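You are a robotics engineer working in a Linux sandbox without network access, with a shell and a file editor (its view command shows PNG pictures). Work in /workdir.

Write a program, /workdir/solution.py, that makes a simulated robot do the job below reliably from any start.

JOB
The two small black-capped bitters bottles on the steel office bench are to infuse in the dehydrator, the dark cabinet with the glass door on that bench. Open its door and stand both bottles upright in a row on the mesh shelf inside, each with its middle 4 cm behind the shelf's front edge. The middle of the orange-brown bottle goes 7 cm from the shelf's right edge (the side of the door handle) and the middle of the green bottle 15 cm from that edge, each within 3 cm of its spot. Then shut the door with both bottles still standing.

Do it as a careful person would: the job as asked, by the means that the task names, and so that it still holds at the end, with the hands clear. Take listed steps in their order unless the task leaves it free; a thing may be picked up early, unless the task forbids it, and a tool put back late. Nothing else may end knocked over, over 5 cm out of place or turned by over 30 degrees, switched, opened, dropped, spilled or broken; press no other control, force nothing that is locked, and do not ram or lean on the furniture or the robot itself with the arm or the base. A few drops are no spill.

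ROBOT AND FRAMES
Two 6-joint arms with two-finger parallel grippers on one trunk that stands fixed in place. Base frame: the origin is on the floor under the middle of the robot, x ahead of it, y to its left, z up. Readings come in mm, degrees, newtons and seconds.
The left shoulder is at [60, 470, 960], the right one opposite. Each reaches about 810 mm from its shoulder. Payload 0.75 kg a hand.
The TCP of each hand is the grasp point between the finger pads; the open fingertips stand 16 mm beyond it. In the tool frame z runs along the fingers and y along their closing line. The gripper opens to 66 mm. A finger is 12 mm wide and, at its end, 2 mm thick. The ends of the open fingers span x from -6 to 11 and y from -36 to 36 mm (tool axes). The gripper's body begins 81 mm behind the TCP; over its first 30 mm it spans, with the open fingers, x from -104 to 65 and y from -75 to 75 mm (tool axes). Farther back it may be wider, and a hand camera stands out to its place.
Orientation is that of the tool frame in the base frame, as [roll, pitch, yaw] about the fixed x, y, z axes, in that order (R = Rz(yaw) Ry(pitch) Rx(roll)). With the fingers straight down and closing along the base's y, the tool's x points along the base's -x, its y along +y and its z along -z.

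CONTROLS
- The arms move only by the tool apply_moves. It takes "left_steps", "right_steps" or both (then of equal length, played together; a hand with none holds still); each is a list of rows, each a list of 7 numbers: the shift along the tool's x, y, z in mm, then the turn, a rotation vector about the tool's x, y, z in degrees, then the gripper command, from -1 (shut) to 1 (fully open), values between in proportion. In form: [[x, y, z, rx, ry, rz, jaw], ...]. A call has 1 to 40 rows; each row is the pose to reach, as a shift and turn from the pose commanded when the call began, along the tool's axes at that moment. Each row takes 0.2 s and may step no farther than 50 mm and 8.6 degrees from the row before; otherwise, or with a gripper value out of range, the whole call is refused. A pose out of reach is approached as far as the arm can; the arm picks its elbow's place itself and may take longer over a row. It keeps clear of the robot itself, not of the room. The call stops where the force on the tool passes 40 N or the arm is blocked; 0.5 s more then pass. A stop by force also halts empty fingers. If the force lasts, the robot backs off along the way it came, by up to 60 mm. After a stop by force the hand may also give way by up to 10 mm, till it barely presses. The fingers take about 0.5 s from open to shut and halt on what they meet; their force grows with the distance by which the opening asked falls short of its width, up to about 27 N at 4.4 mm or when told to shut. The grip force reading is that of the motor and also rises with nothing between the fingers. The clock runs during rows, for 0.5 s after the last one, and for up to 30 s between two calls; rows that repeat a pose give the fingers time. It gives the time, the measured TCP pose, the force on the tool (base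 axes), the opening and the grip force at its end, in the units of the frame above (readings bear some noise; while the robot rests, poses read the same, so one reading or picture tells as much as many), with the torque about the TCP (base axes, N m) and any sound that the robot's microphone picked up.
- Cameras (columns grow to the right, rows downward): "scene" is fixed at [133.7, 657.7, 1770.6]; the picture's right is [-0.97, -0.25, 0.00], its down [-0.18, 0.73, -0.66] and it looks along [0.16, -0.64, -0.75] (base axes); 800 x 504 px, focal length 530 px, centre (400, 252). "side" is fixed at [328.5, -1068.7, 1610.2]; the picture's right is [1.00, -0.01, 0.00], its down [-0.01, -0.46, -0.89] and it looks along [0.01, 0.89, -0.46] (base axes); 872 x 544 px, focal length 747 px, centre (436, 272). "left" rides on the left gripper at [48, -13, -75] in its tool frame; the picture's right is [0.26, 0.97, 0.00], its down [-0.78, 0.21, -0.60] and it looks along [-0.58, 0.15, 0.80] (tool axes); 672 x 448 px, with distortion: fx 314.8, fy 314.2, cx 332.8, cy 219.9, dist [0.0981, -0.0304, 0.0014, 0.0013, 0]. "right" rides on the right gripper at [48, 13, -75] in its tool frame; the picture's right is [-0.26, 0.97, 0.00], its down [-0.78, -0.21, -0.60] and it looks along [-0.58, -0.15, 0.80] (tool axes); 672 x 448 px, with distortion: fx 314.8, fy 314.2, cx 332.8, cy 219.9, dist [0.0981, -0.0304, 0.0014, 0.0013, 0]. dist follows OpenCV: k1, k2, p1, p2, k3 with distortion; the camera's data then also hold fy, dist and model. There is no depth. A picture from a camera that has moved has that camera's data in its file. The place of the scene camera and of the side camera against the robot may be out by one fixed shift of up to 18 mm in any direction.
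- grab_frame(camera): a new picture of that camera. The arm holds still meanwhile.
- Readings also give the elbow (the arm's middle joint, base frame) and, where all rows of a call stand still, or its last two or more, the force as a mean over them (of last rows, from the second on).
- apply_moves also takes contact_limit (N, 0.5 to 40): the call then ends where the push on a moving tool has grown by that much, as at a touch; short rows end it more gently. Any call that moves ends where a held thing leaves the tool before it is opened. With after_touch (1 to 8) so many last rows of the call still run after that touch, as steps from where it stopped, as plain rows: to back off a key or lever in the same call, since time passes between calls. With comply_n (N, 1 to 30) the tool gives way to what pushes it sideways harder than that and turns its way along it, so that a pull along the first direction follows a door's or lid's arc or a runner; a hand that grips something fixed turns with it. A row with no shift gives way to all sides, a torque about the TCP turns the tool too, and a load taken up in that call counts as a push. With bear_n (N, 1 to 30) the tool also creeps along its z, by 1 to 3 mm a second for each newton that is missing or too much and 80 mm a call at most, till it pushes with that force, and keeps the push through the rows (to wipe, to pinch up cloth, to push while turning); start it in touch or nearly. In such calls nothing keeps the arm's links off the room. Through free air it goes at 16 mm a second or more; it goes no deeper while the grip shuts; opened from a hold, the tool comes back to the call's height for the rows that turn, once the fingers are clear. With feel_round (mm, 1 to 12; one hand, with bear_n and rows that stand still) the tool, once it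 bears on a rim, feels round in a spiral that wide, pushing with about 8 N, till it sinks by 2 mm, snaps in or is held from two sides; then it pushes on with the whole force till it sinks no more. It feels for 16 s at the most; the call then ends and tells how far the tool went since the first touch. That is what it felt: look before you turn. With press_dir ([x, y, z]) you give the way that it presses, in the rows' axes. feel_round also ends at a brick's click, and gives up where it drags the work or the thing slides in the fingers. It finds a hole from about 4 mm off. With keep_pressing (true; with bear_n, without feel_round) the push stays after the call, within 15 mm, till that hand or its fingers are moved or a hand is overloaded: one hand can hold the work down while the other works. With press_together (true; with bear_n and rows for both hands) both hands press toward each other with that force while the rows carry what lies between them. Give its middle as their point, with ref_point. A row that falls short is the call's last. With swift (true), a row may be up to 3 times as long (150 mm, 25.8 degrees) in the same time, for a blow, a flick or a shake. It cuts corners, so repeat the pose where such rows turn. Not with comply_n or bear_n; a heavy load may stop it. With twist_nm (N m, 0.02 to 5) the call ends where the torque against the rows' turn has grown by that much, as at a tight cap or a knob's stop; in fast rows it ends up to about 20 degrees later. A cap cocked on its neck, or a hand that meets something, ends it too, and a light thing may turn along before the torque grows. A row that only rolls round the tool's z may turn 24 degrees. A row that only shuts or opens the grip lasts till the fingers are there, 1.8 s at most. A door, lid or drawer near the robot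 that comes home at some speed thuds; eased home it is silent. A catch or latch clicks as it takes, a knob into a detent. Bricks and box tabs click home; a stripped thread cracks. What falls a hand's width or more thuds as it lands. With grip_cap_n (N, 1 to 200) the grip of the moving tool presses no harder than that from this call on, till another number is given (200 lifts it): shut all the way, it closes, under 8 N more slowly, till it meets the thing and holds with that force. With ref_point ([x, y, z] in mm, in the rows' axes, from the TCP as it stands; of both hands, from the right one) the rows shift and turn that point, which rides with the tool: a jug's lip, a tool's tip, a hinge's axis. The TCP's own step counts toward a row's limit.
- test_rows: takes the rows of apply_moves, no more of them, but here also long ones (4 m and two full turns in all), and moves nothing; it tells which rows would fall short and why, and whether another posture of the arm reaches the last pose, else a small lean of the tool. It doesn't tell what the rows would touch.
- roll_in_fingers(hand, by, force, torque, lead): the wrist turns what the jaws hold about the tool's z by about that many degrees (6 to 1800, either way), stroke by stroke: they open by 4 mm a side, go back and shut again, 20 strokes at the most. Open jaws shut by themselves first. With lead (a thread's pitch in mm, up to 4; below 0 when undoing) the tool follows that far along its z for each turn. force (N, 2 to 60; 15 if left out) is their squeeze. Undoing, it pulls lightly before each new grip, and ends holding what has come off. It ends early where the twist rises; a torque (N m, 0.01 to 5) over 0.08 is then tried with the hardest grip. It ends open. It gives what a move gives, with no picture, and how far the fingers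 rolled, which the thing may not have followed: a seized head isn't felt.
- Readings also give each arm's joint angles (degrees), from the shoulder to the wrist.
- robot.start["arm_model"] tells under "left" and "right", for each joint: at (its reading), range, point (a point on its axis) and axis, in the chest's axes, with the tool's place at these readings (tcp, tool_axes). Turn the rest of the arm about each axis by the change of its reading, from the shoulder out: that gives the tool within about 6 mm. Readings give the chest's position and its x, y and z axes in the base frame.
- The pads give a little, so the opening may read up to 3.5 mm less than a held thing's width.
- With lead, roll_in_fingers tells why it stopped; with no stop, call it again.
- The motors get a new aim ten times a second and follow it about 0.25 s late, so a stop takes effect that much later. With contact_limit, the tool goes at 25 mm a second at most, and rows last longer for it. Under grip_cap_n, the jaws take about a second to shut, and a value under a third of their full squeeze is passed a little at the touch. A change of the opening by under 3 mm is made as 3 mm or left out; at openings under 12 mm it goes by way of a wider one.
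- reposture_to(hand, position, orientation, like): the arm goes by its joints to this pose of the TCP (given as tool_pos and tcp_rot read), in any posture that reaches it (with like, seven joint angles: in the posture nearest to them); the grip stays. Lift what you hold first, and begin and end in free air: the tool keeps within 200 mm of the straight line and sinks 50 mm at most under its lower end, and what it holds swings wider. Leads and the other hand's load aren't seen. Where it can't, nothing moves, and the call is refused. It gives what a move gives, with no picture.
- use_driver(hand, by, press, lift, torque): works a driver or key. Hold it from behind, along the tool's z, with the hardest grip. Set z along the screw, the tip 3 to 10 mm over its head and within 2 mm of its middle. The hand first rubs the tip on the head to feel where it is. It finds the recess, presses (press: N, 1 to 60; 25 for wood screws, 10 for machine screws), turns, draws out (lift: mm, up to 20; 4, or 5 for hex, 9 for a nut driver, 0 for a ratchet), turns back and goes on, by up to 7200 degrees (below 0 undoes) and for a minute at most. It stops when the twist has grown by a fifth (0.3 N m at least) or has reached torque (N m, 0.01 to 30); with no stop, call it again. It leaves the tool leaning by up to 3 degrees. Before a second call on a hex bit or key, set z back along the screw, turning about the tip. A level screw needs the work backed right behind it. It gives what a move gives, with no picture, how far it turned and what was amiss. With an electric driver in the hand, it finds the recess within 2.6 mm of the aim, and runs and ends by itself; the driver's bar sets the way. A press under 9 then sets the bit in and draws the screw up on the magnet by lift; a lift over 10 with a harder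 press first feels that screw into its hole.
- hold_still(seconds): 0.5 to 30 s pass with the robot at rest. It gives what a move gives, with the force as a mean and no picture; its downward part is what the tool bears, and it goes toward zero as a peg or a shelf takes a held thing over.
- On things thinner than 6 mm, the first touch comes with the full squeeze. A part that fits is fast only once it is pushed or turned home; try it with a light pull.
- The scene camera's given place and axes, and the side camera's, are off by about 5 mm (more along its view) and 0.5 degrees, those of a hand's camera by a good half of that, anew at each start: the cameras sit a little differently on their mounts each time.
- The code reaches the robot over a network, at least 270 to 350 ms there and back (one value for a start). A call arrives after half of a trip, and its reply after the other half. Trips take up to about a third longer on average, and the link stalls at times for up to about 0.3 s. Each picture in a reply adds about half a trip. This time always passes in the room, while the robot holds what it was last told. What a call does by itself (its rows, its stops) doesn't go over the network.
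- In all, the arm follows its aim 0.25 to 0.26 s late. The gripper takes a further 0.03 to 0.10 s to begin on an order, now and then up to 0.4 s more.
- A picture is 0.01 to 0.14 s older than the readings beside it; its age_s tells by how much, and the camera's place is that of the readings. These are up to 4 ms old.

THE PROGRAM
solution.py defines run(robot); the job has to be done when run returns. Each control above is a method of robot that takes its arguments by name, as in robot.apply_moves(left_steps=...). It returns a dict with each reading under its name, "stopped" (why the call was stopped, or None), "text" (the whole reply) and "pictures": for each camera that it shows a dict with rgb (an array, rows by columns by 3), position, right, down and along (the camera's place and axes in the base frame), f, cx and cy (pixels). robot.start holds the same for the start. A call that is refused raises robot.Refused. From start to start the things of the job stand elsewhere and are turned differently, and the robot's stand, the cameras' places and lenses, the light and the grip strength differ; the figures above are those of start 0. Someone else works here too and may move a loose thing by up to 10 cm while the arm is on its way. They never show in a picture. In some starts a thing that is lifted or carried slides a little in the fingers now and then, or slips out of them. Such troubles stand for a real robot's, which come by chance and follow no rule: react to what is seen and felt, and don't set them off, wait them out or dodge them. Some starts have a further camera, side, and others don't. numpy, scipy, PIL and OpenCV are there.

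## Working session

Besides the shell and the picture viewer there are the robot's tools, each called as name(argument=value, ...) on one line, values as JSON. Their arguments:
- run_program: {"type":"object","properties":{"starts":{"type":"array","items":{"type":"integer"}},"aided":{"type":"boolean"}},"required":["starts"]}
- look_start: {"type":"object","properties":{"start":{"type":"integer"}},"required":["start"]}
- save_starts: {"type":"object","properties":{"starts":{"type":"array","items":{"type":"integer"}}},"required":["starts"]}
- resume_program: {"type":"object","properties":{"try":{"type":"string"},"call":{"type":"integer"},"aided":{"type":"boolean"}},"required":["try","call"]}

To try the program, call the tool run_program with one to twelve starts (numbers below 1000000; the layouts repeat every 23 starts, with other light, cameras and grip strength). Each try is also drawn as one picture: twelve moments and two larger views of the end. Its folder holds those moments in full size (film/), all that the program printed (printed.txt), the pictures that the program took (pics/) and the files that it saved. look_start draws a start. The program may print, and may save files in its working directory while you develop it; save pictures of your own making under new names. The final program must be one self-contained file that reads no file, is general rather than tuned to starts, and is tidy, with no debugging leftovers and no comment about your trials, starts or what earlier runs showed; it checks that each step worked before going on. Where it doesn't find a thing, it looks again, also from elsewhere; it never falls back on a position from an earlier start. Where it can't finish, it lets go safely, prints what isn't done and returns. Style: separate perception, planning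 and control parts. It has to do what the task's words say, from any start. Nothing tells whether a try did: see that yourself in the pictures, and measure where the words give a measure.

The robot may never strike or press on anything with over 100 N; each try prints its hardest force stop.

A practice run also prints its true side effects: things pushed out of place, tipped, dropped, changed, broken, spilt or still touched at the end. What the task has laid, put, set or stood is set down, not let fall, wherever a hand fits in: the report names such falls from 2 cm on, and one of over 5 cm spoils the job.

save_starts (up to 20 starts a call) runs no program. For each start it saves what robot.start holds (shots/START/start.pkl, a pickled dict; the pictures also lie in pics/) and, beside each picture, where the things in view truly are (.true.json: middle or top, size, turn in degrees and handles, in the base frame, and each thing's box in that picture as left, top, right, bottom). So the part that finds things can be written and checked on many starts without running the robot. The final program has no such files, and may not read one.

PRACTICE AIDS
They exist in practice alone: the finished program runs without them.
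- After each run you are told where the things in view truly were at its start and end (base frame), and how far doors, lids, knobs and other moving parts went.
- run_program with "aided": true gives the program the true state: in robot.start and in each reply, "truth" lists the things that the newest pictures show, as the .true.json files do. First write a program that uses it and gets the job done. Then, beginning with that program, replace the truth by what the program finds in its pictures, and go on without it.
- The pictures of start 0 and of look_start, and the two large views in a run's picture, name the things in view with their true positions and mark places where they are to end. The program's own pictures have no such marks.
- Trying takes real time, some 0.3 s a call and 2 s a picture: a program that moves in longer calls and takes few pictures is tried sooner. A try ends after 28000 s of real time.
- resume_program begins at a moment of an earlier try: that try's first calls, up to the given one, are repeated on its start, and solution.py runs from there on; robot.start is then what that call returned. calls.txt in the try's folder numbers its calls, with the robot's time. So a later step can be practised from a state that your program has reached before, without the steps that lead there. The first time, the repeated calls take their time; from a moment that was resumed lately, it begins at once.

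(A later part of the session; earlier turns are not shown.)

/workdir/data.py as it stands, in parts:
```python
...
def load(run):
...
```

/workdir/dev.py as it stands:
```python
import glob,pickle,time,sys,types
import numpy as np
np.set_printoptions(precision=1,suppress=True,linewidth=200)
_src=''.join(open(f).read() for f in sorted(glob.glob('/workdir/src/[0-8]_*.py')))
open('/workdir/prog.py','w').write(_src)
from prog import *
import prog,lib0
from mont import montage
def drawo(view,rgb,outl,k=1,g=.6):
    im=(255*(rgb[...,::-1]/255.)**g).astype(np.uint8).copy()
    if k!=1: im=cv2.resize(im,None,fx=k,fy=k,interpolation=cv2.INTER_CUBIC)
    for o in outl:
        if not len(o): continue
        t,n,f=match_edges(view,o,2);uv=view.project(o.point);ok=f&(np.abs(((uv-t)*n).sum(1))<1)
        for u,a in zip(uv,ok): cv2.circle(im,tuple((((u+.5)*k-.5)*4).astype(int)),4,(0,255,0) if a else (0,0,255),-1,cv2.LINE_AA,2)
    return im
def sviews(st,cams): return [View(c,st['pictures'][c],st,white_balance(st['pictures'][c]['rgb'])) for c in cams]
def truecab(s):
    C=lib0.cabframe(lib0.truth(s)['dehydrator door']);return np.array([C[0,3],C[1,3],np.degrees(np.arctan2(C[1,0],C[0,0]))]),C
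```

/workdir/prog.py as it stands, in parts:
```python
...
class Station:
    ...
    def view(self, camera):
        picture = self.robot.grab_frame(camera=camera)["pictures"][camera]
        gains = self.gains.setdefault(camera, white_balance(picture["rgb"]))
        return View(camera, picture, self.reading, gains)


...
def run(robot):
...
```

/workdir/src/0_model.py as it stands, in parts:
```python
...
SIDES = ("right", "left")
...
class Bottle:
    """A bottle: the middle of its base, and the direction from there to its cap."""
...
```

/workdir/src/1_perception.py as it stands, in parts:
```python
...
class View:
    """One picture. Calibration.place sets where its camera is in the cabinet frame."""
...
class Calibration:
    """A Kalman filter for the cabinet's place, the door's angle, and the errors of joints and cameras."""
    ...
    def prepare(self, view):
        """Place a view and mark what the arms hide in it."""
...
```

```bash
cd /workdir && cut -c1-220 runs/005_start0/trace.txt | head -230
```

```text
  #3 see scene 212/294 door 0.0
    spot scene orange (array([-144.4, -374.7,   -0.1]), array([0., 0., 1.]))
    spot scene green (array([ -36.9, -378.9,   -0.2]), array([0., 0., 1.]))
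choose ('right', np.float64(72.85714285714285)) 6s
PARK left
  #4 t=22 r n=10 way [-273.4 -198.5  248.     0.2   34.7] lag [-0.24, 0.58, 0.28, 0.03, -0.42, -0.1] bias [0.0, 0.0, 0.0, 0.0, 0.0, 0.0] F [0.5, 0.6, 5.7] w 65.9  
      miss [-3.4  1.5 -2.   0.2 -0.3]
  #5 see right 110/152 door 0.0 [-22.1  14.3  -9.8] [ 0.2  0.2  0.1  3.  -2.6  0.3]
  #6 t=25 r n=8 way [-198.1 -271.3  246.3   20.    35.4] lag [-0.51, -0.94, 0.28, 0.35, -0.34, -0.56] bias [0.0, 0.0, 0.0, 0.0, 0.0, 0.0] F [4.7, 15.3, 6.5] w 65.9  
      miss [-0.8  0.6 -3.7 -0.   0.4]
  #7 see right 87/115 door 0.0 [-0.6 -3.6  1.9] [ 0.   0.1  0.1  3.2 -3.6 -0.6]
OPEN_DOOR
LOCATE ('orange', 'green')
  #8 see scene 213/294 door 0.0
    spot scene orange (array([-145.4, -373.8,    0.2]), array([0., 0., 1.]))
    spot scene green (array([ -37.6, -378.7,   -0.2]), array([0., 0., 1.]))
SWING_DOOR 72.85714285714285
  #9 jaw 28 -> 28.1 way [-198.8 -275.8  247.7   20.    34.9]  
  #10 t=34 r n=8 way [ -81.6 -306.7  177.4   -0.4   25.1] lag [-0.25, 0.65, -0.63, -0.3, 0.26, -0.22] bias [0.0, 0.0, 0.0, 0.0, 0.0, 0.0] F [-9.8, -12.0, -3.3] w 28.1  
      miss [ 0.6 -0.8 -1.  -0.4  0.1]
  #11 see right 33/41 door 0.0 [ 1.2 -0.5 -0.2] [ 0.   0.3 -0.   3.2 -3.6 -0.6]
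  #12 t=36 r n=5 way [ -64.  -307.   169.3   -0.2   25.1] lag [-0.2, 0.86, -0.81, -0.33, -0.09, -0.18] bias [0.0, 0.0, 0.0, 0.0, 0.0, 0.0] F [-11.4, -10.6, -3.4] w 28.1  
      miss [ 0.1 -1.1 -0.6 -0.2  0.1]
  #13 t=38 r n=7 way [ -27.6 -306.1  151.6   -0.2   25. ] lag [-0.27, 0.67, -0.75, -0.09, -0.09, -0.51] bias [0.0, 0.0, 0.0, 0.0, 0.0, 0.0] F [-12.9, -10.1, -2.2] w 28.1  
      miss [ 0.3 -0.1 -1.4 -0.2  0. ]
  #14 see scene 207/278 door 0.1
    spot scene orange (array([-144.3, -373.2,    0.3]), array([0., 0., 1.]))
    spot scene green False
  #15 see side 137/245 door 0.0
    spot side green (array([ -38.3, -376.4,   -0.1]), array([0., 0., 1.]))
  #16 jaw 0 -> 6.3 way [ -27.1 -302.4  152.5    0.3   25. ]  
  #17 t=50 r n=33 way [-287.1  -85.1  152.7  -20.4   13.8] lag [0.6, -1.72, 1.38, 0.91, -0.61, 0.21] bias [0.0, 0.0, 0.0, 0.0, 0.0, 0.0] F [2.2, 7.8, -0.2] w 5.5  
      miss [ 3.   0.3 -1.5 -0.4 -1.2]
  #18 t=54 r n=13 way [-292.   -58.6  152.1  -10.4   13.7] lag [0.65, -1.52, 0.81, 1.5, -0.39, -0.44] bias [0.0, 0.0, 0.0, 0.0, 0.0, 0.0] F [2.1, 33.3, 7.3] w 5.2  
      miss [ 3.8  0.3 -2.1 -0.4 -1.3]
  #19 jaw 28 -> 28.1 way [-298.4  -57.   147.8   -9.7   14.7]  
  #20 t=58 r n=10 way [-357.2  -45.7  159.2   -9.4   14.1] lag [0.15, 0.16, -0.53, 0.13, 0.3, 0.18] bias [0.0, 0.0, 0.0, 0.0, 0.0, 0.0] F [5.1, -25.5, -3.1] w 28.1  
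      miss [-1.7  1.4 -3.7  0.3 -0.5]
MEASURE_DOOR
  #21 t=62 r n=15 way [-271.  -196.4  283.2    0.    44.9] lag [-0.69, -1.49, -0.98, 0.63, -0.17, -0.64] bias [0.0, 0.0, 0.0, 0.0, 0.0, 0.0] F [-1.6, 2.2, -6.6] w 65.9  
      miss [-1.   3.6 -6.8  0.  -0.1]
  #22 see right 179/236 door 72.4 [ 0.6 -0.3  0.5] [ 0.   0.1  0.   3.3 -3.4 -0.6]
  #22 see right 116/163 door 53.0 [-0.1  0.1  0.1] [ 0.   0.1 -0.   3.3 -3.5 -0.6]
  #23 see scene 262/384 door 73.1
LOCATE ['orange', 'green']
  #24 see scene 262/384 door 73.1
    spot scene orange (array([-146.2, -374.5,   -0.2]), array([0., 0., 1.]))
    spot scene green (array([ -39. , -378.3,   -0.1]), array([0., 0., 1.]))
SHELVE orange
PICK_UP orange [-144.2 -374.8  129.8  -10.   -10. ]
  #25 jaw 66 -> 65.9 way [-270.7 -197.2  286.9    0.    44.8]  
  #26 t=73 r n=14 way [-217.  -362.4  130.2  -10.   -10.2] lag [-0.32, 0.79, 0.49, -0.16, 0.19, 0.23] bias [0.0, 0.0, 0.0, 0.0, 0.0, 0.0] F [0.2, 3.4, 7.6] w 65.9  
      miss [-0.1 -0.4  0.4  0.  -0.2]
  #27 see right 0/28 door 73.1 [0. 0. 0.] [ 0.   0.3 -0.   3.2 -3.6 -0.6]
    track orange [-148.8 -375.9   -2.1] [0. 0.] by [-2.6 -1.4 -1.8] 0.71
    track orange [-148.9 -375.9   -2.2] [0. 0.] by [-0.1  0.  -0.1] 0.71
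  #28 t=76 r n=7 way [-180.  -370.5  129.2  -10.2  -10. ] lag [-0.19, 0.87, -0.37, -0.34, -0.27, 0.37] bias [0.0, 0.0, 0.0, 0.0, 0.0, 0.0] F [-6.7, -11.0, 3.6] w 65.9  
      miss [ 0.9 -0.2  1.4 -0.2 -0. ]
  #29 see right 0/14 door 73.1 [0. 0. 0.] [ 0.   0.3 -0.   3.2 -3.6 -0.6]
  #30 t=79 r n=7 way [-145.4 -376.3  128.9  -10.3   -9.9] lag [-0.18, 0.77, -0.18, -0.52, -0.16, 0.29] bias [0.0, 0.0, 0.0, 0.0, 0.0, 0.0] F [-8.6, -10.9, 3.3] w 65.9  
      miss [ 1.5 -0.1  1.  -0.3  0.1]
  #31 see right 0/8 door 73.1 [0. 0. 0.] [ 0.   0.3 -0.   3.2 -3.6 -0.6]
  #32 jaw 0 -> 27.8 way [-144.  -374.7  129.6   -9.9  -10.1]  
  #33 see right 0/14 door 73.1 [0. 0. 0.] [ 0.   0.3 -0.   3.2 -3.6 -0.6]
  #34 t=84 r n=5 way [-146.3 -374.5  140.2  -10.    -9.3] lag [0.22, -1.48, -0.41, -0.09, 0.07, -0.34] bias [0.0, 0.0, 0.0, 0.0, 0.0, 0.0] F [1.8, 1.8, -14.8] w 27.8  
      miss [ 0.6  1.8 -5.7  0.   0.7]
  #35 t=86 r n=2 way [-147.2 -379.9  145.   -10.4  -10.2] lag [-0.22, -1.41, 0.22, -0.59, 0.35, -0.04] bias [-0.1, -0.7, 0.2, -0.4, 0.4, 0.0] F [7.3, 13.3, -10.9] w 27.8  
  #36 t=87 r n=2 way [-147.3 -373.7  146.    -9.7   -9.6] lag [0.15, -1.41, -0.62, -0.38, 0.12, 0.33] bias [0.1, -0.7, -0.4, -0.3, 0.0, 0.3] F [0.8, -0.8, -13.6] w 27.8  
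  #37 see right 0/14 door 73.1 [0. 0. 0.] [ 0.   0.3 -0.   3.2 -3.6 -0.6]
CARRY [ -42.8 -255.6  149.7   -7.5  -10. ]
  #38 t=91 r n=14 way [ -42.  -255.1  153.2   -7.5  -10.2] lag [-0.2, 0.12, -0.49, -0.7, -0.25, -0.25] bias [0.1, -0.7, -0.4, -0.3, 0.0, 0.3] F [-11.4, -14.5, -0.7] w 27.8  
      miss [ 0.7  0.5  3.4 -0.  -0.2]
  #39 t=92 r n=2 way [ -42.9 -255.3  146.8   -7.1   -9.4] lag [-0.2, 0.12, 0.3, -0.71, 0.35, -0.06] bias [0.1, -0.7, 0.1, -0.4, 0.0, 0.1] F [2.0, 5.8, 0.9] w 27.8  
  #40 see right 0/25 door 73.1 [0. 0. 0.] [ 0.   0.3 -0.   3.2 -3.6 -0.6]
  #41 t=96 r n=7 way [ -41.  -254.3  214.1   -7.7   -9.1] lag [-0.2, -2.44, -0.56, -0.57, -0.18, -0.21] bias [0.1, -0.7, 0.1, -0.4, 0.0, 0.1] F [0.1, 0.6, -13.8] w 27.8  
      miss [  1.7   1.3 -10.7  -0.2   0.9]
  #42 t=97 r n=2 way [ -42.6 -254.8  225.2   -7.3  -10. ] lag [-0.2, -2.39, -0.46, -1.04, 0.02, -0.01] bias [0.1, -1.7, 0.1, -0.9, 0.0, 0.1] F [-0.3, 1.6, -12.7] w 27.8  
  #43 see right 0/10 door 73.1 [0. 0. 0.] [ 0.   0.3 -0.   3.2 -3.6 -0.6]
  #44 t=102 r n=18 way [  78.1 -248.7  233.6   -7.2  -10.6] lag [-0.14, -0.17, -0.52, -0.22, 0.01, -0.59] bias [0.1, -1.7, 0.1, -0.9, 0.0, 0.1] F [-20.5, -18.4, -5.0] w 27.8  
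      miss [-1.1 -1.1  8.9  0.3 -0.6]
  #45 t=103 r n=2 way [  80.1 -248.6  225.    -7.7   -9.8] lag [-0.14, -0.21, -0.22, -0.68, 0.68, -0.04] bias [0.1, -0.9, 0.1, -0.5, 0.3, -0.3] F [-15.7, -15.1, -4.1] w 27.8  
  #46 see right 0/0 door 73.1 [0. 0. 0.] [ 0.   0.3 -0.   3.2 -3.6 -0.6]
SET_DOWN [  79.2 -247.6  191.7   -7.5  -10. ]
  #47 t=106 r n=6 way [  79.5 -249.1  199.6   -7.7   -9.9] lag [0.08, -0.09, 0.6, -0.96, 0.53, 0.14] bias [0.1, -0.9, 0.1, -0.5, 0.3, -0.3] F [-0.5, -0.8, 2.3] w 27.8  
      miss [ 0.2 -1.4 -0.1 -0.2  0.1]
  #48 see right 0/0 door 73.1 [0. 0. 0.] [ 0.   0.3 -0.   3.2 -3.6 -0.6]
  #49 t=108 r n=10 way [  79.5 -249.2  196.1   -7.8   -9.6] lag [0.31, 0.94, 1.45, -2.32, 1.49, 2.66] bias [0.0, 0.0, 0.0, 0.0, 0.0, 0.0] F [-0.1, 0.4, -1.5] w 27.8 stopped in row 4 (right hand): the force on the tool ch
      miss [ 0.2 -1.6 12.3 -0.3  0.4]
  #50 see right 0/0 door 73.1 [0. 0. 0.] [ 0.   0.3 -0.   3.2 -3.6 -0.6]
  #51 jaw 54 -> 54.0 way [  79.5 -249.2  196.1   -7.8   -9.6]  
  #52 see right 0/0 door 73.1 [0. 0. 0.] [ 0.   0.3 -0.   3.2 -3.6 -0.6]
  #53 t=116 r n=19 way [ -49.4 -230.8  188.5   -7.6   -9.6] lag [0.38, -1.27, -0.14, 0.92, 0.28, 0.37] bias [0.0, 0.0, 0.0, 0.0, 0.0, 0.0] F [13.0, 16.9, -2.6] w 54.0  
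      miss [-0.1  0.7 -7.6  0.2  0. ]
  #54 see right 0/46 door 73.1 [0. 0. 0.] [ 0.   0.3 -0.   3.2 -3.6 -0.6]
    track orange [  63.3 -245.    66.8] [0. 0.] by [-9.8  7.4  6.8] 0.14
    track orange [  64.  -239.8   68.1] [0. 0.] by [0.7 5.2 1.3] 0.13
    spot right orange False
!! SETBACK the orange bottle is not where it was
LET_GO
  #55 t=120 r n=9 way [ -99.4 -224.   182.3   -7.4   -9.8] lag [0.29, -1.13, -0.28, 0.94, 0.14, 0.58] bias [0.0, 0.0, 0.0, 0.0, 0.0, 0.0] F [10.4, 15.4, -5.6] w 54.0  
      miss [-1.1  0.3 -6.2  0.2 -0.2]
LOCATE ['green']
  #56 see scene 257/384 door 73.1
    spot scene green (array([ -38.9, -378.2,   -0.1]), array([0., 0., 1.]))
SHELVE green
PICK_UP green [ -36.9 -378.   129.9    5.   -10. ]
  #57 jaw 66 -> 65.9 way [ -99.8 -224.8  183.    -7.3   -9.8]  
  #58 t=127 r n=12 way [-109.3 -387.   132.4    4.9  -10.2] lag [0.23, -0.29, 0.47, 0.25, 0.53, 0.83] bias [0.0, 0.0, 0.0, 0.0, 0.0, 0.0] F [9.4, 10.6, -8.1] w 65.9  
      miss [ 1.1 -2.6  2.5 -0.1 -0.2]
  #59 t=128 r n=2 way [-111.5 -384.1  132.7    5.3  -10.5] lag [0.91, 1.57, -0.86, 1.2, 0.36, 0.76] bias [0.6, 0.5, -0.1, 0.5, 0.2, 0.5] F [-8.0, -9.7, 5.0] w 65.9  
  #60 t=130 r n=2 way [-110.7 -382.9  129.9    5.1  -10. ] lag [0.71, 1.43, -0.69, 1.04, -0.32, 0.76] bias [0.6, 0.8, -0.3, 0.9, 0.1, 0.5] F [-7.8, -9.4, 2.9] w 65.9  
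  #61 see right 0/30 door 73.1 [0. 0. 0.] [ 0.   0.3 -0.   3.2 -3.6 -0.6]
    track green [ -40.5 -381.1   -3.3] [0. 0.] by [-1.6 -3.  -3.2] 0.71
    track green [ -40.5 -381.1   -3.3] [0. 0.] by [-0.1 -0.  -0.1] 0.73
  #62 t=133 r n=7 way [ -71.9 -384.   126.7    5.2   -9.8] lag [0.4, 1.65, -0.76, 0.74, 0.17, 0.41] bias [0.6, 0.8, -0.3, 0.9, 0.1, 0.5] F [-11.7, -8.1, 3.6] w 65.9  
      miss [ 0.9 -0.   0.   0.2  0.2]
  #63 see right 0/30 door 73.1 [0. 0. 0.] [ 0.   0.3 -0.   3.2 -3.6 -0.6]
  #64 t=136 r n=7 way [ -37.1 -380.5  126.6    5.2   -9.8] lag [0.37, 1.52, -0.6, 0.72, 0.18, 0.18] bias [0.6, 0.8, -0.3, 0.9, 0.1, 0.5] F [-11.9, -6.8, 3.9] w 65.9  
      miss [ 1.4  0.4 -0.1  0.2  0.2]
  #65 see right 0/25 door 73.1 [0. 0. 0.] [ 0.   0.3 -0.   3.2 -3.6 -0.6]
  #66 jaw 0 -> 28.1 way [ -36.8 -379.2  126.3    5.4   -9.8]  
  #67 see right 0/2 door 73.1 [0. 0. 0.] [ 0.   0.3 -0.   3.2 -3.6 -0.6]
  #68 t=141 r n=5 way [ -36.9 -378.8  132.7    4.9   -8.6] lag [0.43, -1.34, -0.61, 0.53, 0.02, 0.16] bias [0.6, 0.8, -0.3, 0.9, 0.1, 0.5] F [2.3, 1.3, -14.9] w 28.1  
      miss [  1.7   2.2 -12.   -0.1   1.4]
  #69 t=142 r n=2 way [ -40.2 -382.6  143.1    5.    -9.6] lag [0.0, -1.04, 0.04, -0.14, 0.78, 0.26] bias [0.3, -0.6, -0.0, 0.2, 0.3, 0.5] F [12.8, 11.8, -11.9] w 28.1  
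  #70 see right 0/3 door 73.1 [0. 0. 0.] [ 0.   0.3 -0.   3.2 -3.6 -0.6]
CARRY [ -44.8 -158.5  147.7    7.5  -10. ]
  #71 t=148 r n=22 way [ -47.9 -158.7  149.3    7.8   -9.9] lag [0.45, 0.8, -1.37, 0.62, 0.1, 0.1] bias [0.3, -0.6, -0.0, 0.2, 0.3, 0.5] F [-9.3, -17.9, 0.1] w 28.1  
      miss [-3.  -0.2  1.6  0.3  0.1]
  #72 t=149 r n=2 way [ -42.3 -160.5  146.8    7.1   -9.7] lag [0.04, 0.73, -1.22, 0.22, 0.2, 0.58] bias [0.1, 0.0, -0.8, 0.2, 0.3, 0.4] F [-10.2, -17.1, -0.1] w 28.1  
  #73 t=151 r n=2 way [ -48.4 -156.4  147.2    7.8  -10.3] lag [0.33, 0.73, -0.28, -0.08, 0.29, 0.85] bias [0.4, 0.0, -0.6, -0.1, 0.5, 0.9] F [4.2, 4.1, 3.1] w 28.1  
  #74 t=152 r n=2 way [ -41.5 -160.4  147.1    7.2   -9.9] lag [0.01, 0.63, -1.23, 0.51, -0.13, 0.22] bias [-0.0, 0.0, -0.9, 0.2, -0.0, 0.5] F [-10.7, -16.2, -1.2] w 28.1  
  #75 t=153 r n=2 way [ -47.7 -155.4  144.9    7.8   -9.7] lag [0.3, -1.03, -0.09, 0.31, 0.56, 0.42] bias [0.4, -0.1, -0.6, 0.2, 0.2, 0.5] F [9.0, 13.4, -4.5] w 28.1  
  #76 see right 26/38 door 73.1 [ 1.1 -0.1  1.2] [-0.   0.1  0.   3.4 -3.5 -1.3]
  #77 t=156 r n=8 way [ -44.8 -154.1  220.6    7.9   -9.3] lag [-0.18, -1.93, -1.39, 0.65, -0.01, -0.14] bias [0.4, -0.1, -0.6, 0.2, 0.2, 0.5] F [-0.9, 1.1, -12.7] w 28.1  
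      miss [ -0.    4.5 -12.    0.4   0.7]
  #78 t=158 r n=2 way [ -44.5 -159.5  233.8    7.2  -10. ] lag [-0.16, -1.89, -1.25, 0.39, 0.41, 0.18] bias [0.2, -1.2, -0.8, 0.4, 0.3, 0.2] F [1.7, 3.4, -10.7] w 28.1  
  #79 see right 0/27 door 73.1 [0. 0. 0.] [-0.   0.1  0.   3.4 -3.5 -1.3]
  #80 t=161 r n=18 way [ -12.  -143.3  247.3   10.   -10.6] lag [-8.23, 11.47, -20.11, 3.78, -8.3, -6.81] bias [0.0, 0.0, 0.0, 0.0, 0.0, 0.0] F [-12.0, -8.9, -3.5] w 27.8 stopped in row 10 (right hand): the force on the 
      miss [-89.2  15.3  14.6   2.5  -0.6]
!! SETBACK the right arm was stopped: stopped in row 10 (right hand): the force on the tool passed its limit at 45 N (the readings are from after the stop); the commanded pose is now the measured one
LET_GO
SET_DOWN [ -12.  -143.3  129.7   10.   -10.6]
  #81 t=165 r n=16 way [ -21.3 -146.   212.     9.2  -18.2] lag [-0.45, 5.24, 2.66, 2.04, -2.03, 3.13] bias [0.0, 0.0, 0.0, 0.0, 0.0, 0.0] F [-9.2, -4.4, 32.6] w 27.8 the hand fell short 
      miss [-9.3 -2.7 74.3 -0.8 -7.6]
  #82 see right 0/13 door 73.1 [0. 0. 0.] [-0.   0.1  0.   3.4 -3.5 -1.3]
  #83 t=168 r n=49 way [ -25.2 -142.7  210.2    9.7  -18.8] lag [-1.1, 6.8, 2.41, 2.92, -1.84, 4.99] bias [0.0, 0.0, 0.0, 0.0, 0.0, 0.0] F [-2.6, -2.3, -0.7] w 27.8 stopped in row 6 (right hand): the force on the tool pa
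      miss [-13.2   0.6  88.5  -0.3  -8.2]
  #84 see right 0/16 door 73.1 [0. 0. 0.] [-0.   0.1  0.   3.4 -3.5 -1.3]
  #85 jaw 54 -> 54.0 way [ -25.2 -142.7  210.2    9.7  -18.8]  
  #86 see right 0/46 door 73.1 [0. 0. 0.] [-0.   0.1  0.   3.4 -3.5 -1.3]
  #87 t=174 r n=8 way [ -74.5 -144.9  193.2    9.9  -17.1] lag [0.19, -1.3, 0.34, -0.11, 0.38, 0.6] bias [0.6, 0.8, -0.3, 0.9, 0.1, 0.5] F [11.4, 19.2, -5.6] w 54.0  
      miss [ -2.6   5.7 -17.    0.2   1.8]
LOCATE ['green']
  #88 see scene 246/371 door 73.1
    spot scene green False
  #89 see side 169/336 door 73.1
    spot side green (array([ -34.2, -151. ,   -0.2]), array([0., 0., 1.]))
SHELVE green
PICK_UP green [ -32.3 -150.4  129.8   15.   -10. ]
  #90 jaw 66 -> 65.9 way [ -75.3 -146.1  192.6    9.7  -16.8]  
  #91 t=180 r n=5 way [-106.4 -164.9  115.6   15.4   -8.7] lag [0.35, -1.37, 0.5, 0.07, -0.11, 0.04] bias [0.6, 0.8, -0.3, 0.9, 0.1, 0.5] F [6.7, 16.8, -9.8] w 65.9  
      miss [ -2.8   4.7 -14.2   0.4   1.3]
  #92 t=182 r n=2 way [-100.6 -173.4  130.6   14.3  -10.2] lag [0.07, -1.32, 0.45, -0.05, 0.23, -0.46] bias [0.0, -0.6, -0.1, 0.4, 0.2, -0.3] F [8.3, 15.7, -8.1] w 65.9  
  #93 t=183 r n=2 way [-106.7 -166.9  129.4   15.6   -9.7] lag [0.39, -1.22, 0.35, -0.07, -0.04, 0.15] bias [0.4, -0.6, -0.1, 0.3, -0.1, -0.2] F [4.9, 9.4, -8.8] w 65.9  
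  #94 t=184 r n=2 way [-101.1 -171.6  133.8   14.6  -10.5] lag [0.02, 0.44, -0.59, 0.03, 0.3, -0.05] bias [0.0, -0.5, -0.2, 0.3, 0.3, -0.2] F [-4.5, -7.9, 0.7] w 65.9  
  #95 t=186 r n=2 way [-106.8 -167.2  128.8   15.4   -9.7] lag [0.34, 0.6, 0.36, -0.07, 0.04, 0.06] bias [0.4, -0.3, 0.0, 0.3, 0.0, -0.3] F [3.2, 5.9, 0.9] w 65.9  
  #96 see right 62/102 door 73.1 [0.2 0.6 0.8] [ 0.   0.2 -0.1  3.2 -3.2 -1. ]
    track green [ -42.9 -149.5    2.7] [0. 0.] by [-8.6  1.5  2.9] 0.24
    track green [ -44.  -149.6    5.6] [0. 0.] by [-1.2 -0.1  2.9] 0.22
    track green [ 146.4 -154.2   60.1] [0. 0.] by [-7.6 -2.2  0.1] 0.17
    track green [ 145.8 -154.3   60.3] [0. 0.] by [-0.7 -0.2  0.1] 0.16
    track green [ 193.2 -141.3   60.1] [0. 0.] by [-2.8  4.7  0.1] 0.12
    track green [ 193.2 -141.2   60.1] [0. 0.] by [ 0.   0.1 -0. ] 0.12
    track green [ 175.4 -125.3   60.1] [0. 0.] by [-8.6 14.7  0.1] 0.17
    track green [ 175.1 -125.3   60.2] [0. 0.] by [-0.3  0.   0.1] 0.16
    track green [ 125.3 -134.6   60.3] [0. 0.] by [-16.7  -0.6   0.3] 0.30
    track green [ 123.4 -135.    60.5] [0. 0.] by [-1.9 -0.4  0.2] 0.34
    spot right green False
!! SETBACK the green bottle is not where it was
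LET_GO
  #97 t=189 r n=9 way [-156.9 -179.6  127.5   15.3   -9.8] lag [0.26, -1.13, 0.42, -0.05, 0.07, 0.48] bias [0.4, -0.3, 0.0, 0.3, 0.0, -0.3] F [6.4, 15.5, -8.7] w 65.9  
      miss [-2.8  0.2 -2.1 -0.2  0.3]
LOCATE ['green']
  #98 see scene 258/382 door 73.1
    spot scene green False
  #99 see side 171/351 door 73.0
    spot side green (array([ -34.5, -150.4,    0.1]), array([0., 0., 1.]))
SHELVE green
PICK_UP green [ -32.5 -149.9  130.1   15.   -10. ]
  #100 jaw 66 -> 65.9 way [-157.3 -180.7  127.5   15.3   -9.7]  
  #101 t=196 r n=5 way [-106.1 -170.   136.9   15.   -10.4] lag [-0.18, 1.33, -0.88, -0.18, -0.38, -0.19] bias [0.4, -0.3, 0.0, 0.3, 0.0, -0.3] F [-8.7, -14.2, 2.6] w 65.9  
      miss [-2.2 -0.9  6.8 -0.  -0.4]
  #102 t=197 r n=2 way [-104.1 -168.   130.2   15.   -10. ] lag [-0.27, 1.23, -0.66, -0.31, -0.28, 0.27] bias [0.2, 0.6, -0.3, 0.1, 0.0, 0.1] F [-7.7, -13.5, 4.5] w 65.9  
  #103 see right 56/100 door 73.1 [ 0.1 -0.  -0.4] [ 0.   0.3 -0.2  3.2 -3.1 -0.9]
    track green [ -38.5 -164.2    3.9] [0. 0.] by [ -4.  -13.7   3.8] 0.18
    track green [ -40.1 -167.4    4.4] [0. 0.] by [-1.7 -3.2  0.5] 0.22
    track green [ 195.2 -139.8   60. ] [0. 0.] by [-0.8  6.2 -0. ] 0.11
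    track green [ 194.7 -139.5   60.1] [0. 0.] by [-0.5  0.3  0.1] 0.11
    track green [ 158.5 -165.7   59.8] [0. 0.] by [  4.5 -13.7  -0.2] 0.15
    track green [ 159.4 -165.7   59.7] [0. 0.] by [ 0.9  0.  -0.2] 0.18
    track green [ 173.7 -124.1   60. ] [0. 0.] by [-4.3 15.9 -0. ] 0.17
    track green [ 173.2 -123.9   60. ] [0. 0.] by [-0.4  0.2 -0. ] 0.18
    track green [ 120.1 -134.2   60.4] [0. 0.] by [-21.9  -0.2   0.4] 0.28
    track green [ 118.4 -134.6   60.7] [0. 0.] by [-1.7 -0.4  0.3] 0.37
    spot right green False
!! SETBACK the green bottle is not where it was
LET_GO
  #104 t=201 r n=9 way [-152.3 -178.9  122.5   15.1   -9.6] lag [0.32, -1.07, 0.42, 0.31, 0.18, 0.39] bias [0.2, 0.6, -0.3, 0.1, 0.0, 0.1] F [7.5, 13.8, -7.5] w 65.9  
      miss [-0.8  1.9 -7.3  0.1  0.5]
LOCATE ['green']
  #105 see scene 261/382 door 73.0
    spot scene green False
  #106 see side 169/350 door 73.0
    spot side green (array([ -34.5, -150.8,    0.1]), array([0., 0., 1.]))
SHELVE green
PICK_UP green [ -32.6 -150.3  130.1   15.   -10. ]
  #107 jaw 66 -> 65.9 way [-153.3 -179.   122.2   15.2   -9.5]  
  #108 t=207 r n=4 way [-103.3 -169.   128.4   15.2  -10. ] lag [-0.08, 1.09, -0.84, 0.09, -0.25, -0.47] bias [0.2, 0.6, -0.3, 0.1, 0.0, 0.1] F [-8.5, -13.4, 2.3] w 65.9  
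      miss [ 0.6  0.4 -1.7  0.2  0. ]
  #109 see right 56/100 door 73.1 [ 0.2  0.1 -0.2] [ 0.   0.4 -0.2  3.1 -3.  -0.9]
    track green [ -38.2 -149.1    1.6] [0. 0.] by [-3.7  1.7  1.5] 0.18
    track green [ -38.2 -149.1    1.6] [0. 0.] by [ 0.   0.1 -0.1] 0.21
    track green [ 218.  -120.8   59.8] [0. 0.] by [ 4.   7.2 -0.2] 0.21
    track green [ 217.9 -120.1   59.8] [0. 0.] by [-0.2  0.6  0. ] 0.21
    track green [ 140.  -131.    60.1] [0. 0.] by [-8.   3.   0.1] 0.13
    track green [ 139.6 -128.7   60. ] [0. 0.] by [-0.4  2.3 -0.1] 0.12
    track green [ 120.6 -132.6   60.3] [0. 0.] by [-15.4  -4.6   0.3] 0.25
    track green [ 117.  -133.1   60.7] [0. 0.] by [-3.6 -0.4  0.5] 0.32
    track green [ 125.  -137.6   60.2] [0. 0.] by [-11.   14.4   0.2] 0.27
```

View /workdir/runs/005_start0/film.png

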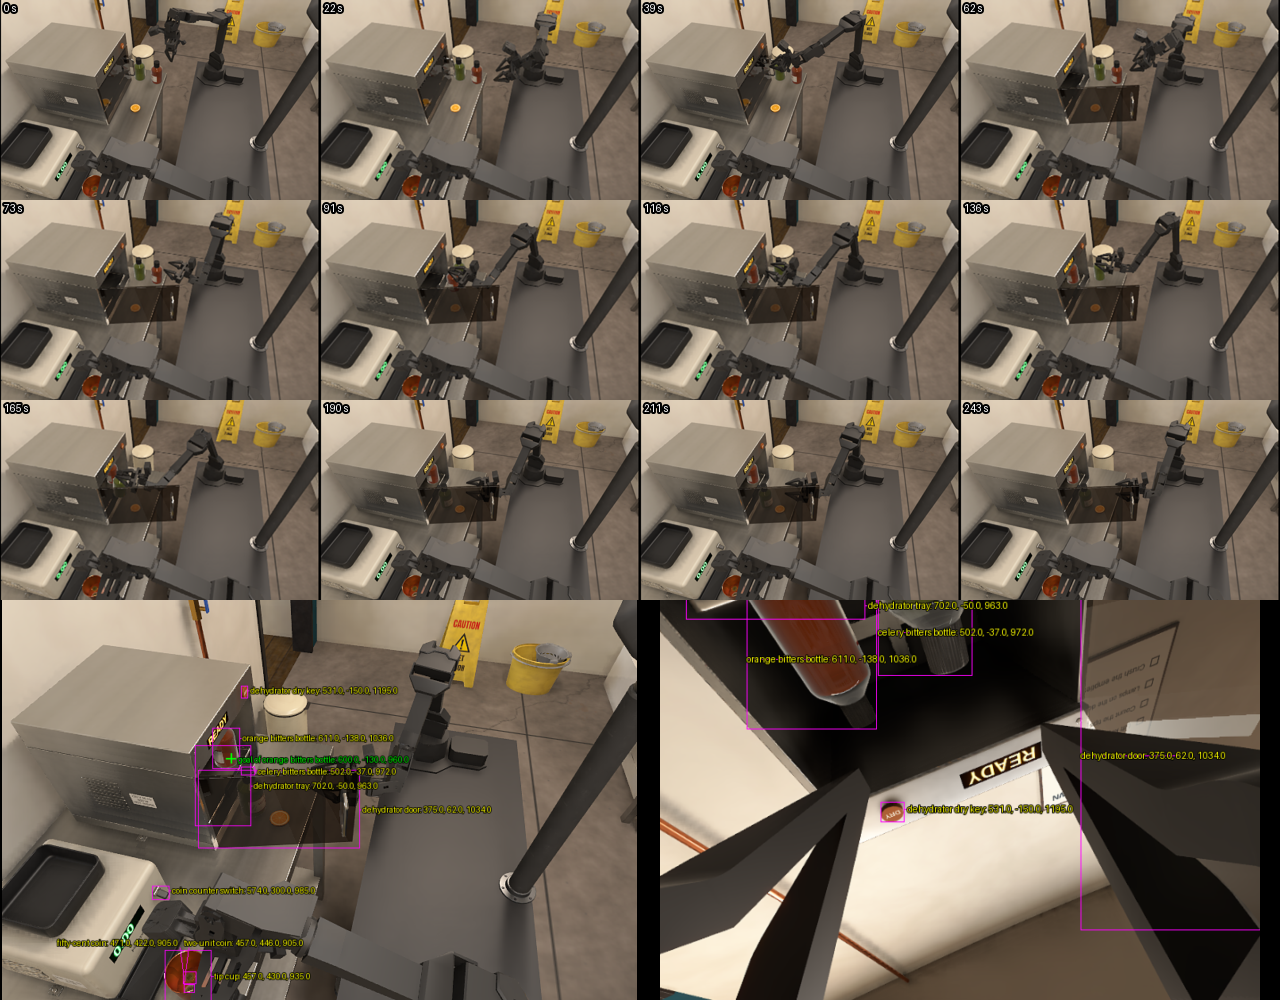

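```bash
cd /workdir && cat mont.py; cat > rep.py <<'EOF'
"""Replay helpers for logged runs."""
from dev import *
class Run:
    def __init__(s,d):
        s.log,s.gains=pickle.load(open(f'/workdir/runs/{d}/log.pkl','rb'));s.d=d
        s.pics={};s.abs={};s.reading={};last=None
        for e in s.log:
            if e[1]=='absorb': s.abs[e[0]]=e[3]
            elif e[1]=='grab_frame': s.pics[e[0]]=(e[2]['camera'],e[3]['pictures'][e[2]['camera']]);s.reading[e[0]]=last
            else: last=e[3];s.reading[e[0]]=last
    def rgb(s,n): return cv2.imdecode(s.pics[n][1]['rgb'],1)
    def cal(s,n,after=True):
        m=max(k for k in s.abs if k<=n)
        c=Calibration(0,0,0);_,c.state,c.covariance=deepcopy(s.abs[m][1 if after or m<n else 0]);return c
    def bottles(s,n):
        m=max(k for k in s.abs if k<=n)
        return {c:Bottle(b[1],b[2]) for c,b in s.abs[m][2].items()}
    def held(s,n):
        h=s.abs[max(k for k in s.abs if k<=n)][3]
        return h and (h[0],Bottle(h[1][1],h[1][2]))
    def view(s,n):
        cam,p=s.pics[n];v=View(cam,{**p,'rgb':s.rgb(n)},s.reading[n],s.gains[cam]);s.cal(n).prepare(v);return v
def sheet(run,ns,out,cols=3,k=.63,g=.6):
    ims=[]
    for n in ns:
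        im=(255*(run.rgb(n)[...,::-1]/255.)**g).astype(np.uint8)
        if run.pics[n][0] in SIDES: im=im[::-1,::-1]
        im=cv2.resize(np.ascontiguousarray(im),(int(672*k),int(448*k)),interpolation=cv2.INTER_AREA)
        cv2.putText(im,str(n),(5,18),0,.6,(0,255,255),2);ims.append(im)
    tile(ims,out,cols)
def tile(ims,out,cols=3):
    ims=ims+[ims[0]*0]*(-len(ims)%cols)
    cv2.imwrite(out,np.vstack([np.hstack(ims[i:i+cols]) for i in range(0,len(ims),cols)]))
EOF
python -c "
from rep import *
r=Run('005_start0');sheet(r,[27,29,31,33,37,40,43,46,50,52,54,61,67,79,96],'v/a.png')"
```

```text
import cv2,numpy as np,sys
def montage(imgs,cols,out,scale=1.0,labels=None):
    h=max(i.shape[0] for i in imgs);w=max(i.shape[1] for i in imgs)
    rows=(len(imgs)+cols-1)//cols
    M=np.zeros((rows*h,cols*w,3),np.uint8)
    for k,i in enumerate(imgs):
        i=i.copy()
        if labels: cv2.putText(i,str(labels[k]),(5,25),0,0.8,(0,255,255),2)
        M[k//cols*h:k//cols*h+i.shape[0],k%cols*w:k%cols*w+i.shape[1]]=i
    if scale!=1: M=cv2.resize(M,None,fx=scale,fy=scale,interpolation=cv2.INTER_AREA if scale<1 else cv2.INTER_CUBIC)
    cv2.imwrite(out,M)
def zoom(f,x0,y0,x1,y1,k,g=0.55):
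    i=cv2.imread(f) if isinstance(f,str) else f
    i=i[y0:y1,x0:x1]
    i=(255*(i/255.)**g).astype(np.uint8)
    i=cv2.resize(i,None,fx=k,fy=k,interpolation=cv2.INTER_CUBIC)
    for x in range((x0//10+1)*10,x1,10):
        X=int((x-x0+.5)*k);cv2.line(i,(X,0),(X,10 if x%50==0 else 4),(0,0,255),1)
        if x%50==0: cv2.putText(i,str(x),(X-12,24),0,0.45,(0,0,255),1)
    for y in range((y0//10+1)*10,y1,10):
        Y=int((y-y0+.5)*k);cv2.line(i,(0,Y),(10 if y%50==0 else 4,Y),(0,0,255),1)
        if y%50==0: cv2.putText(i,str(y),(12,Y+4),0,0.45,(0,0,255),1)
    return i
```

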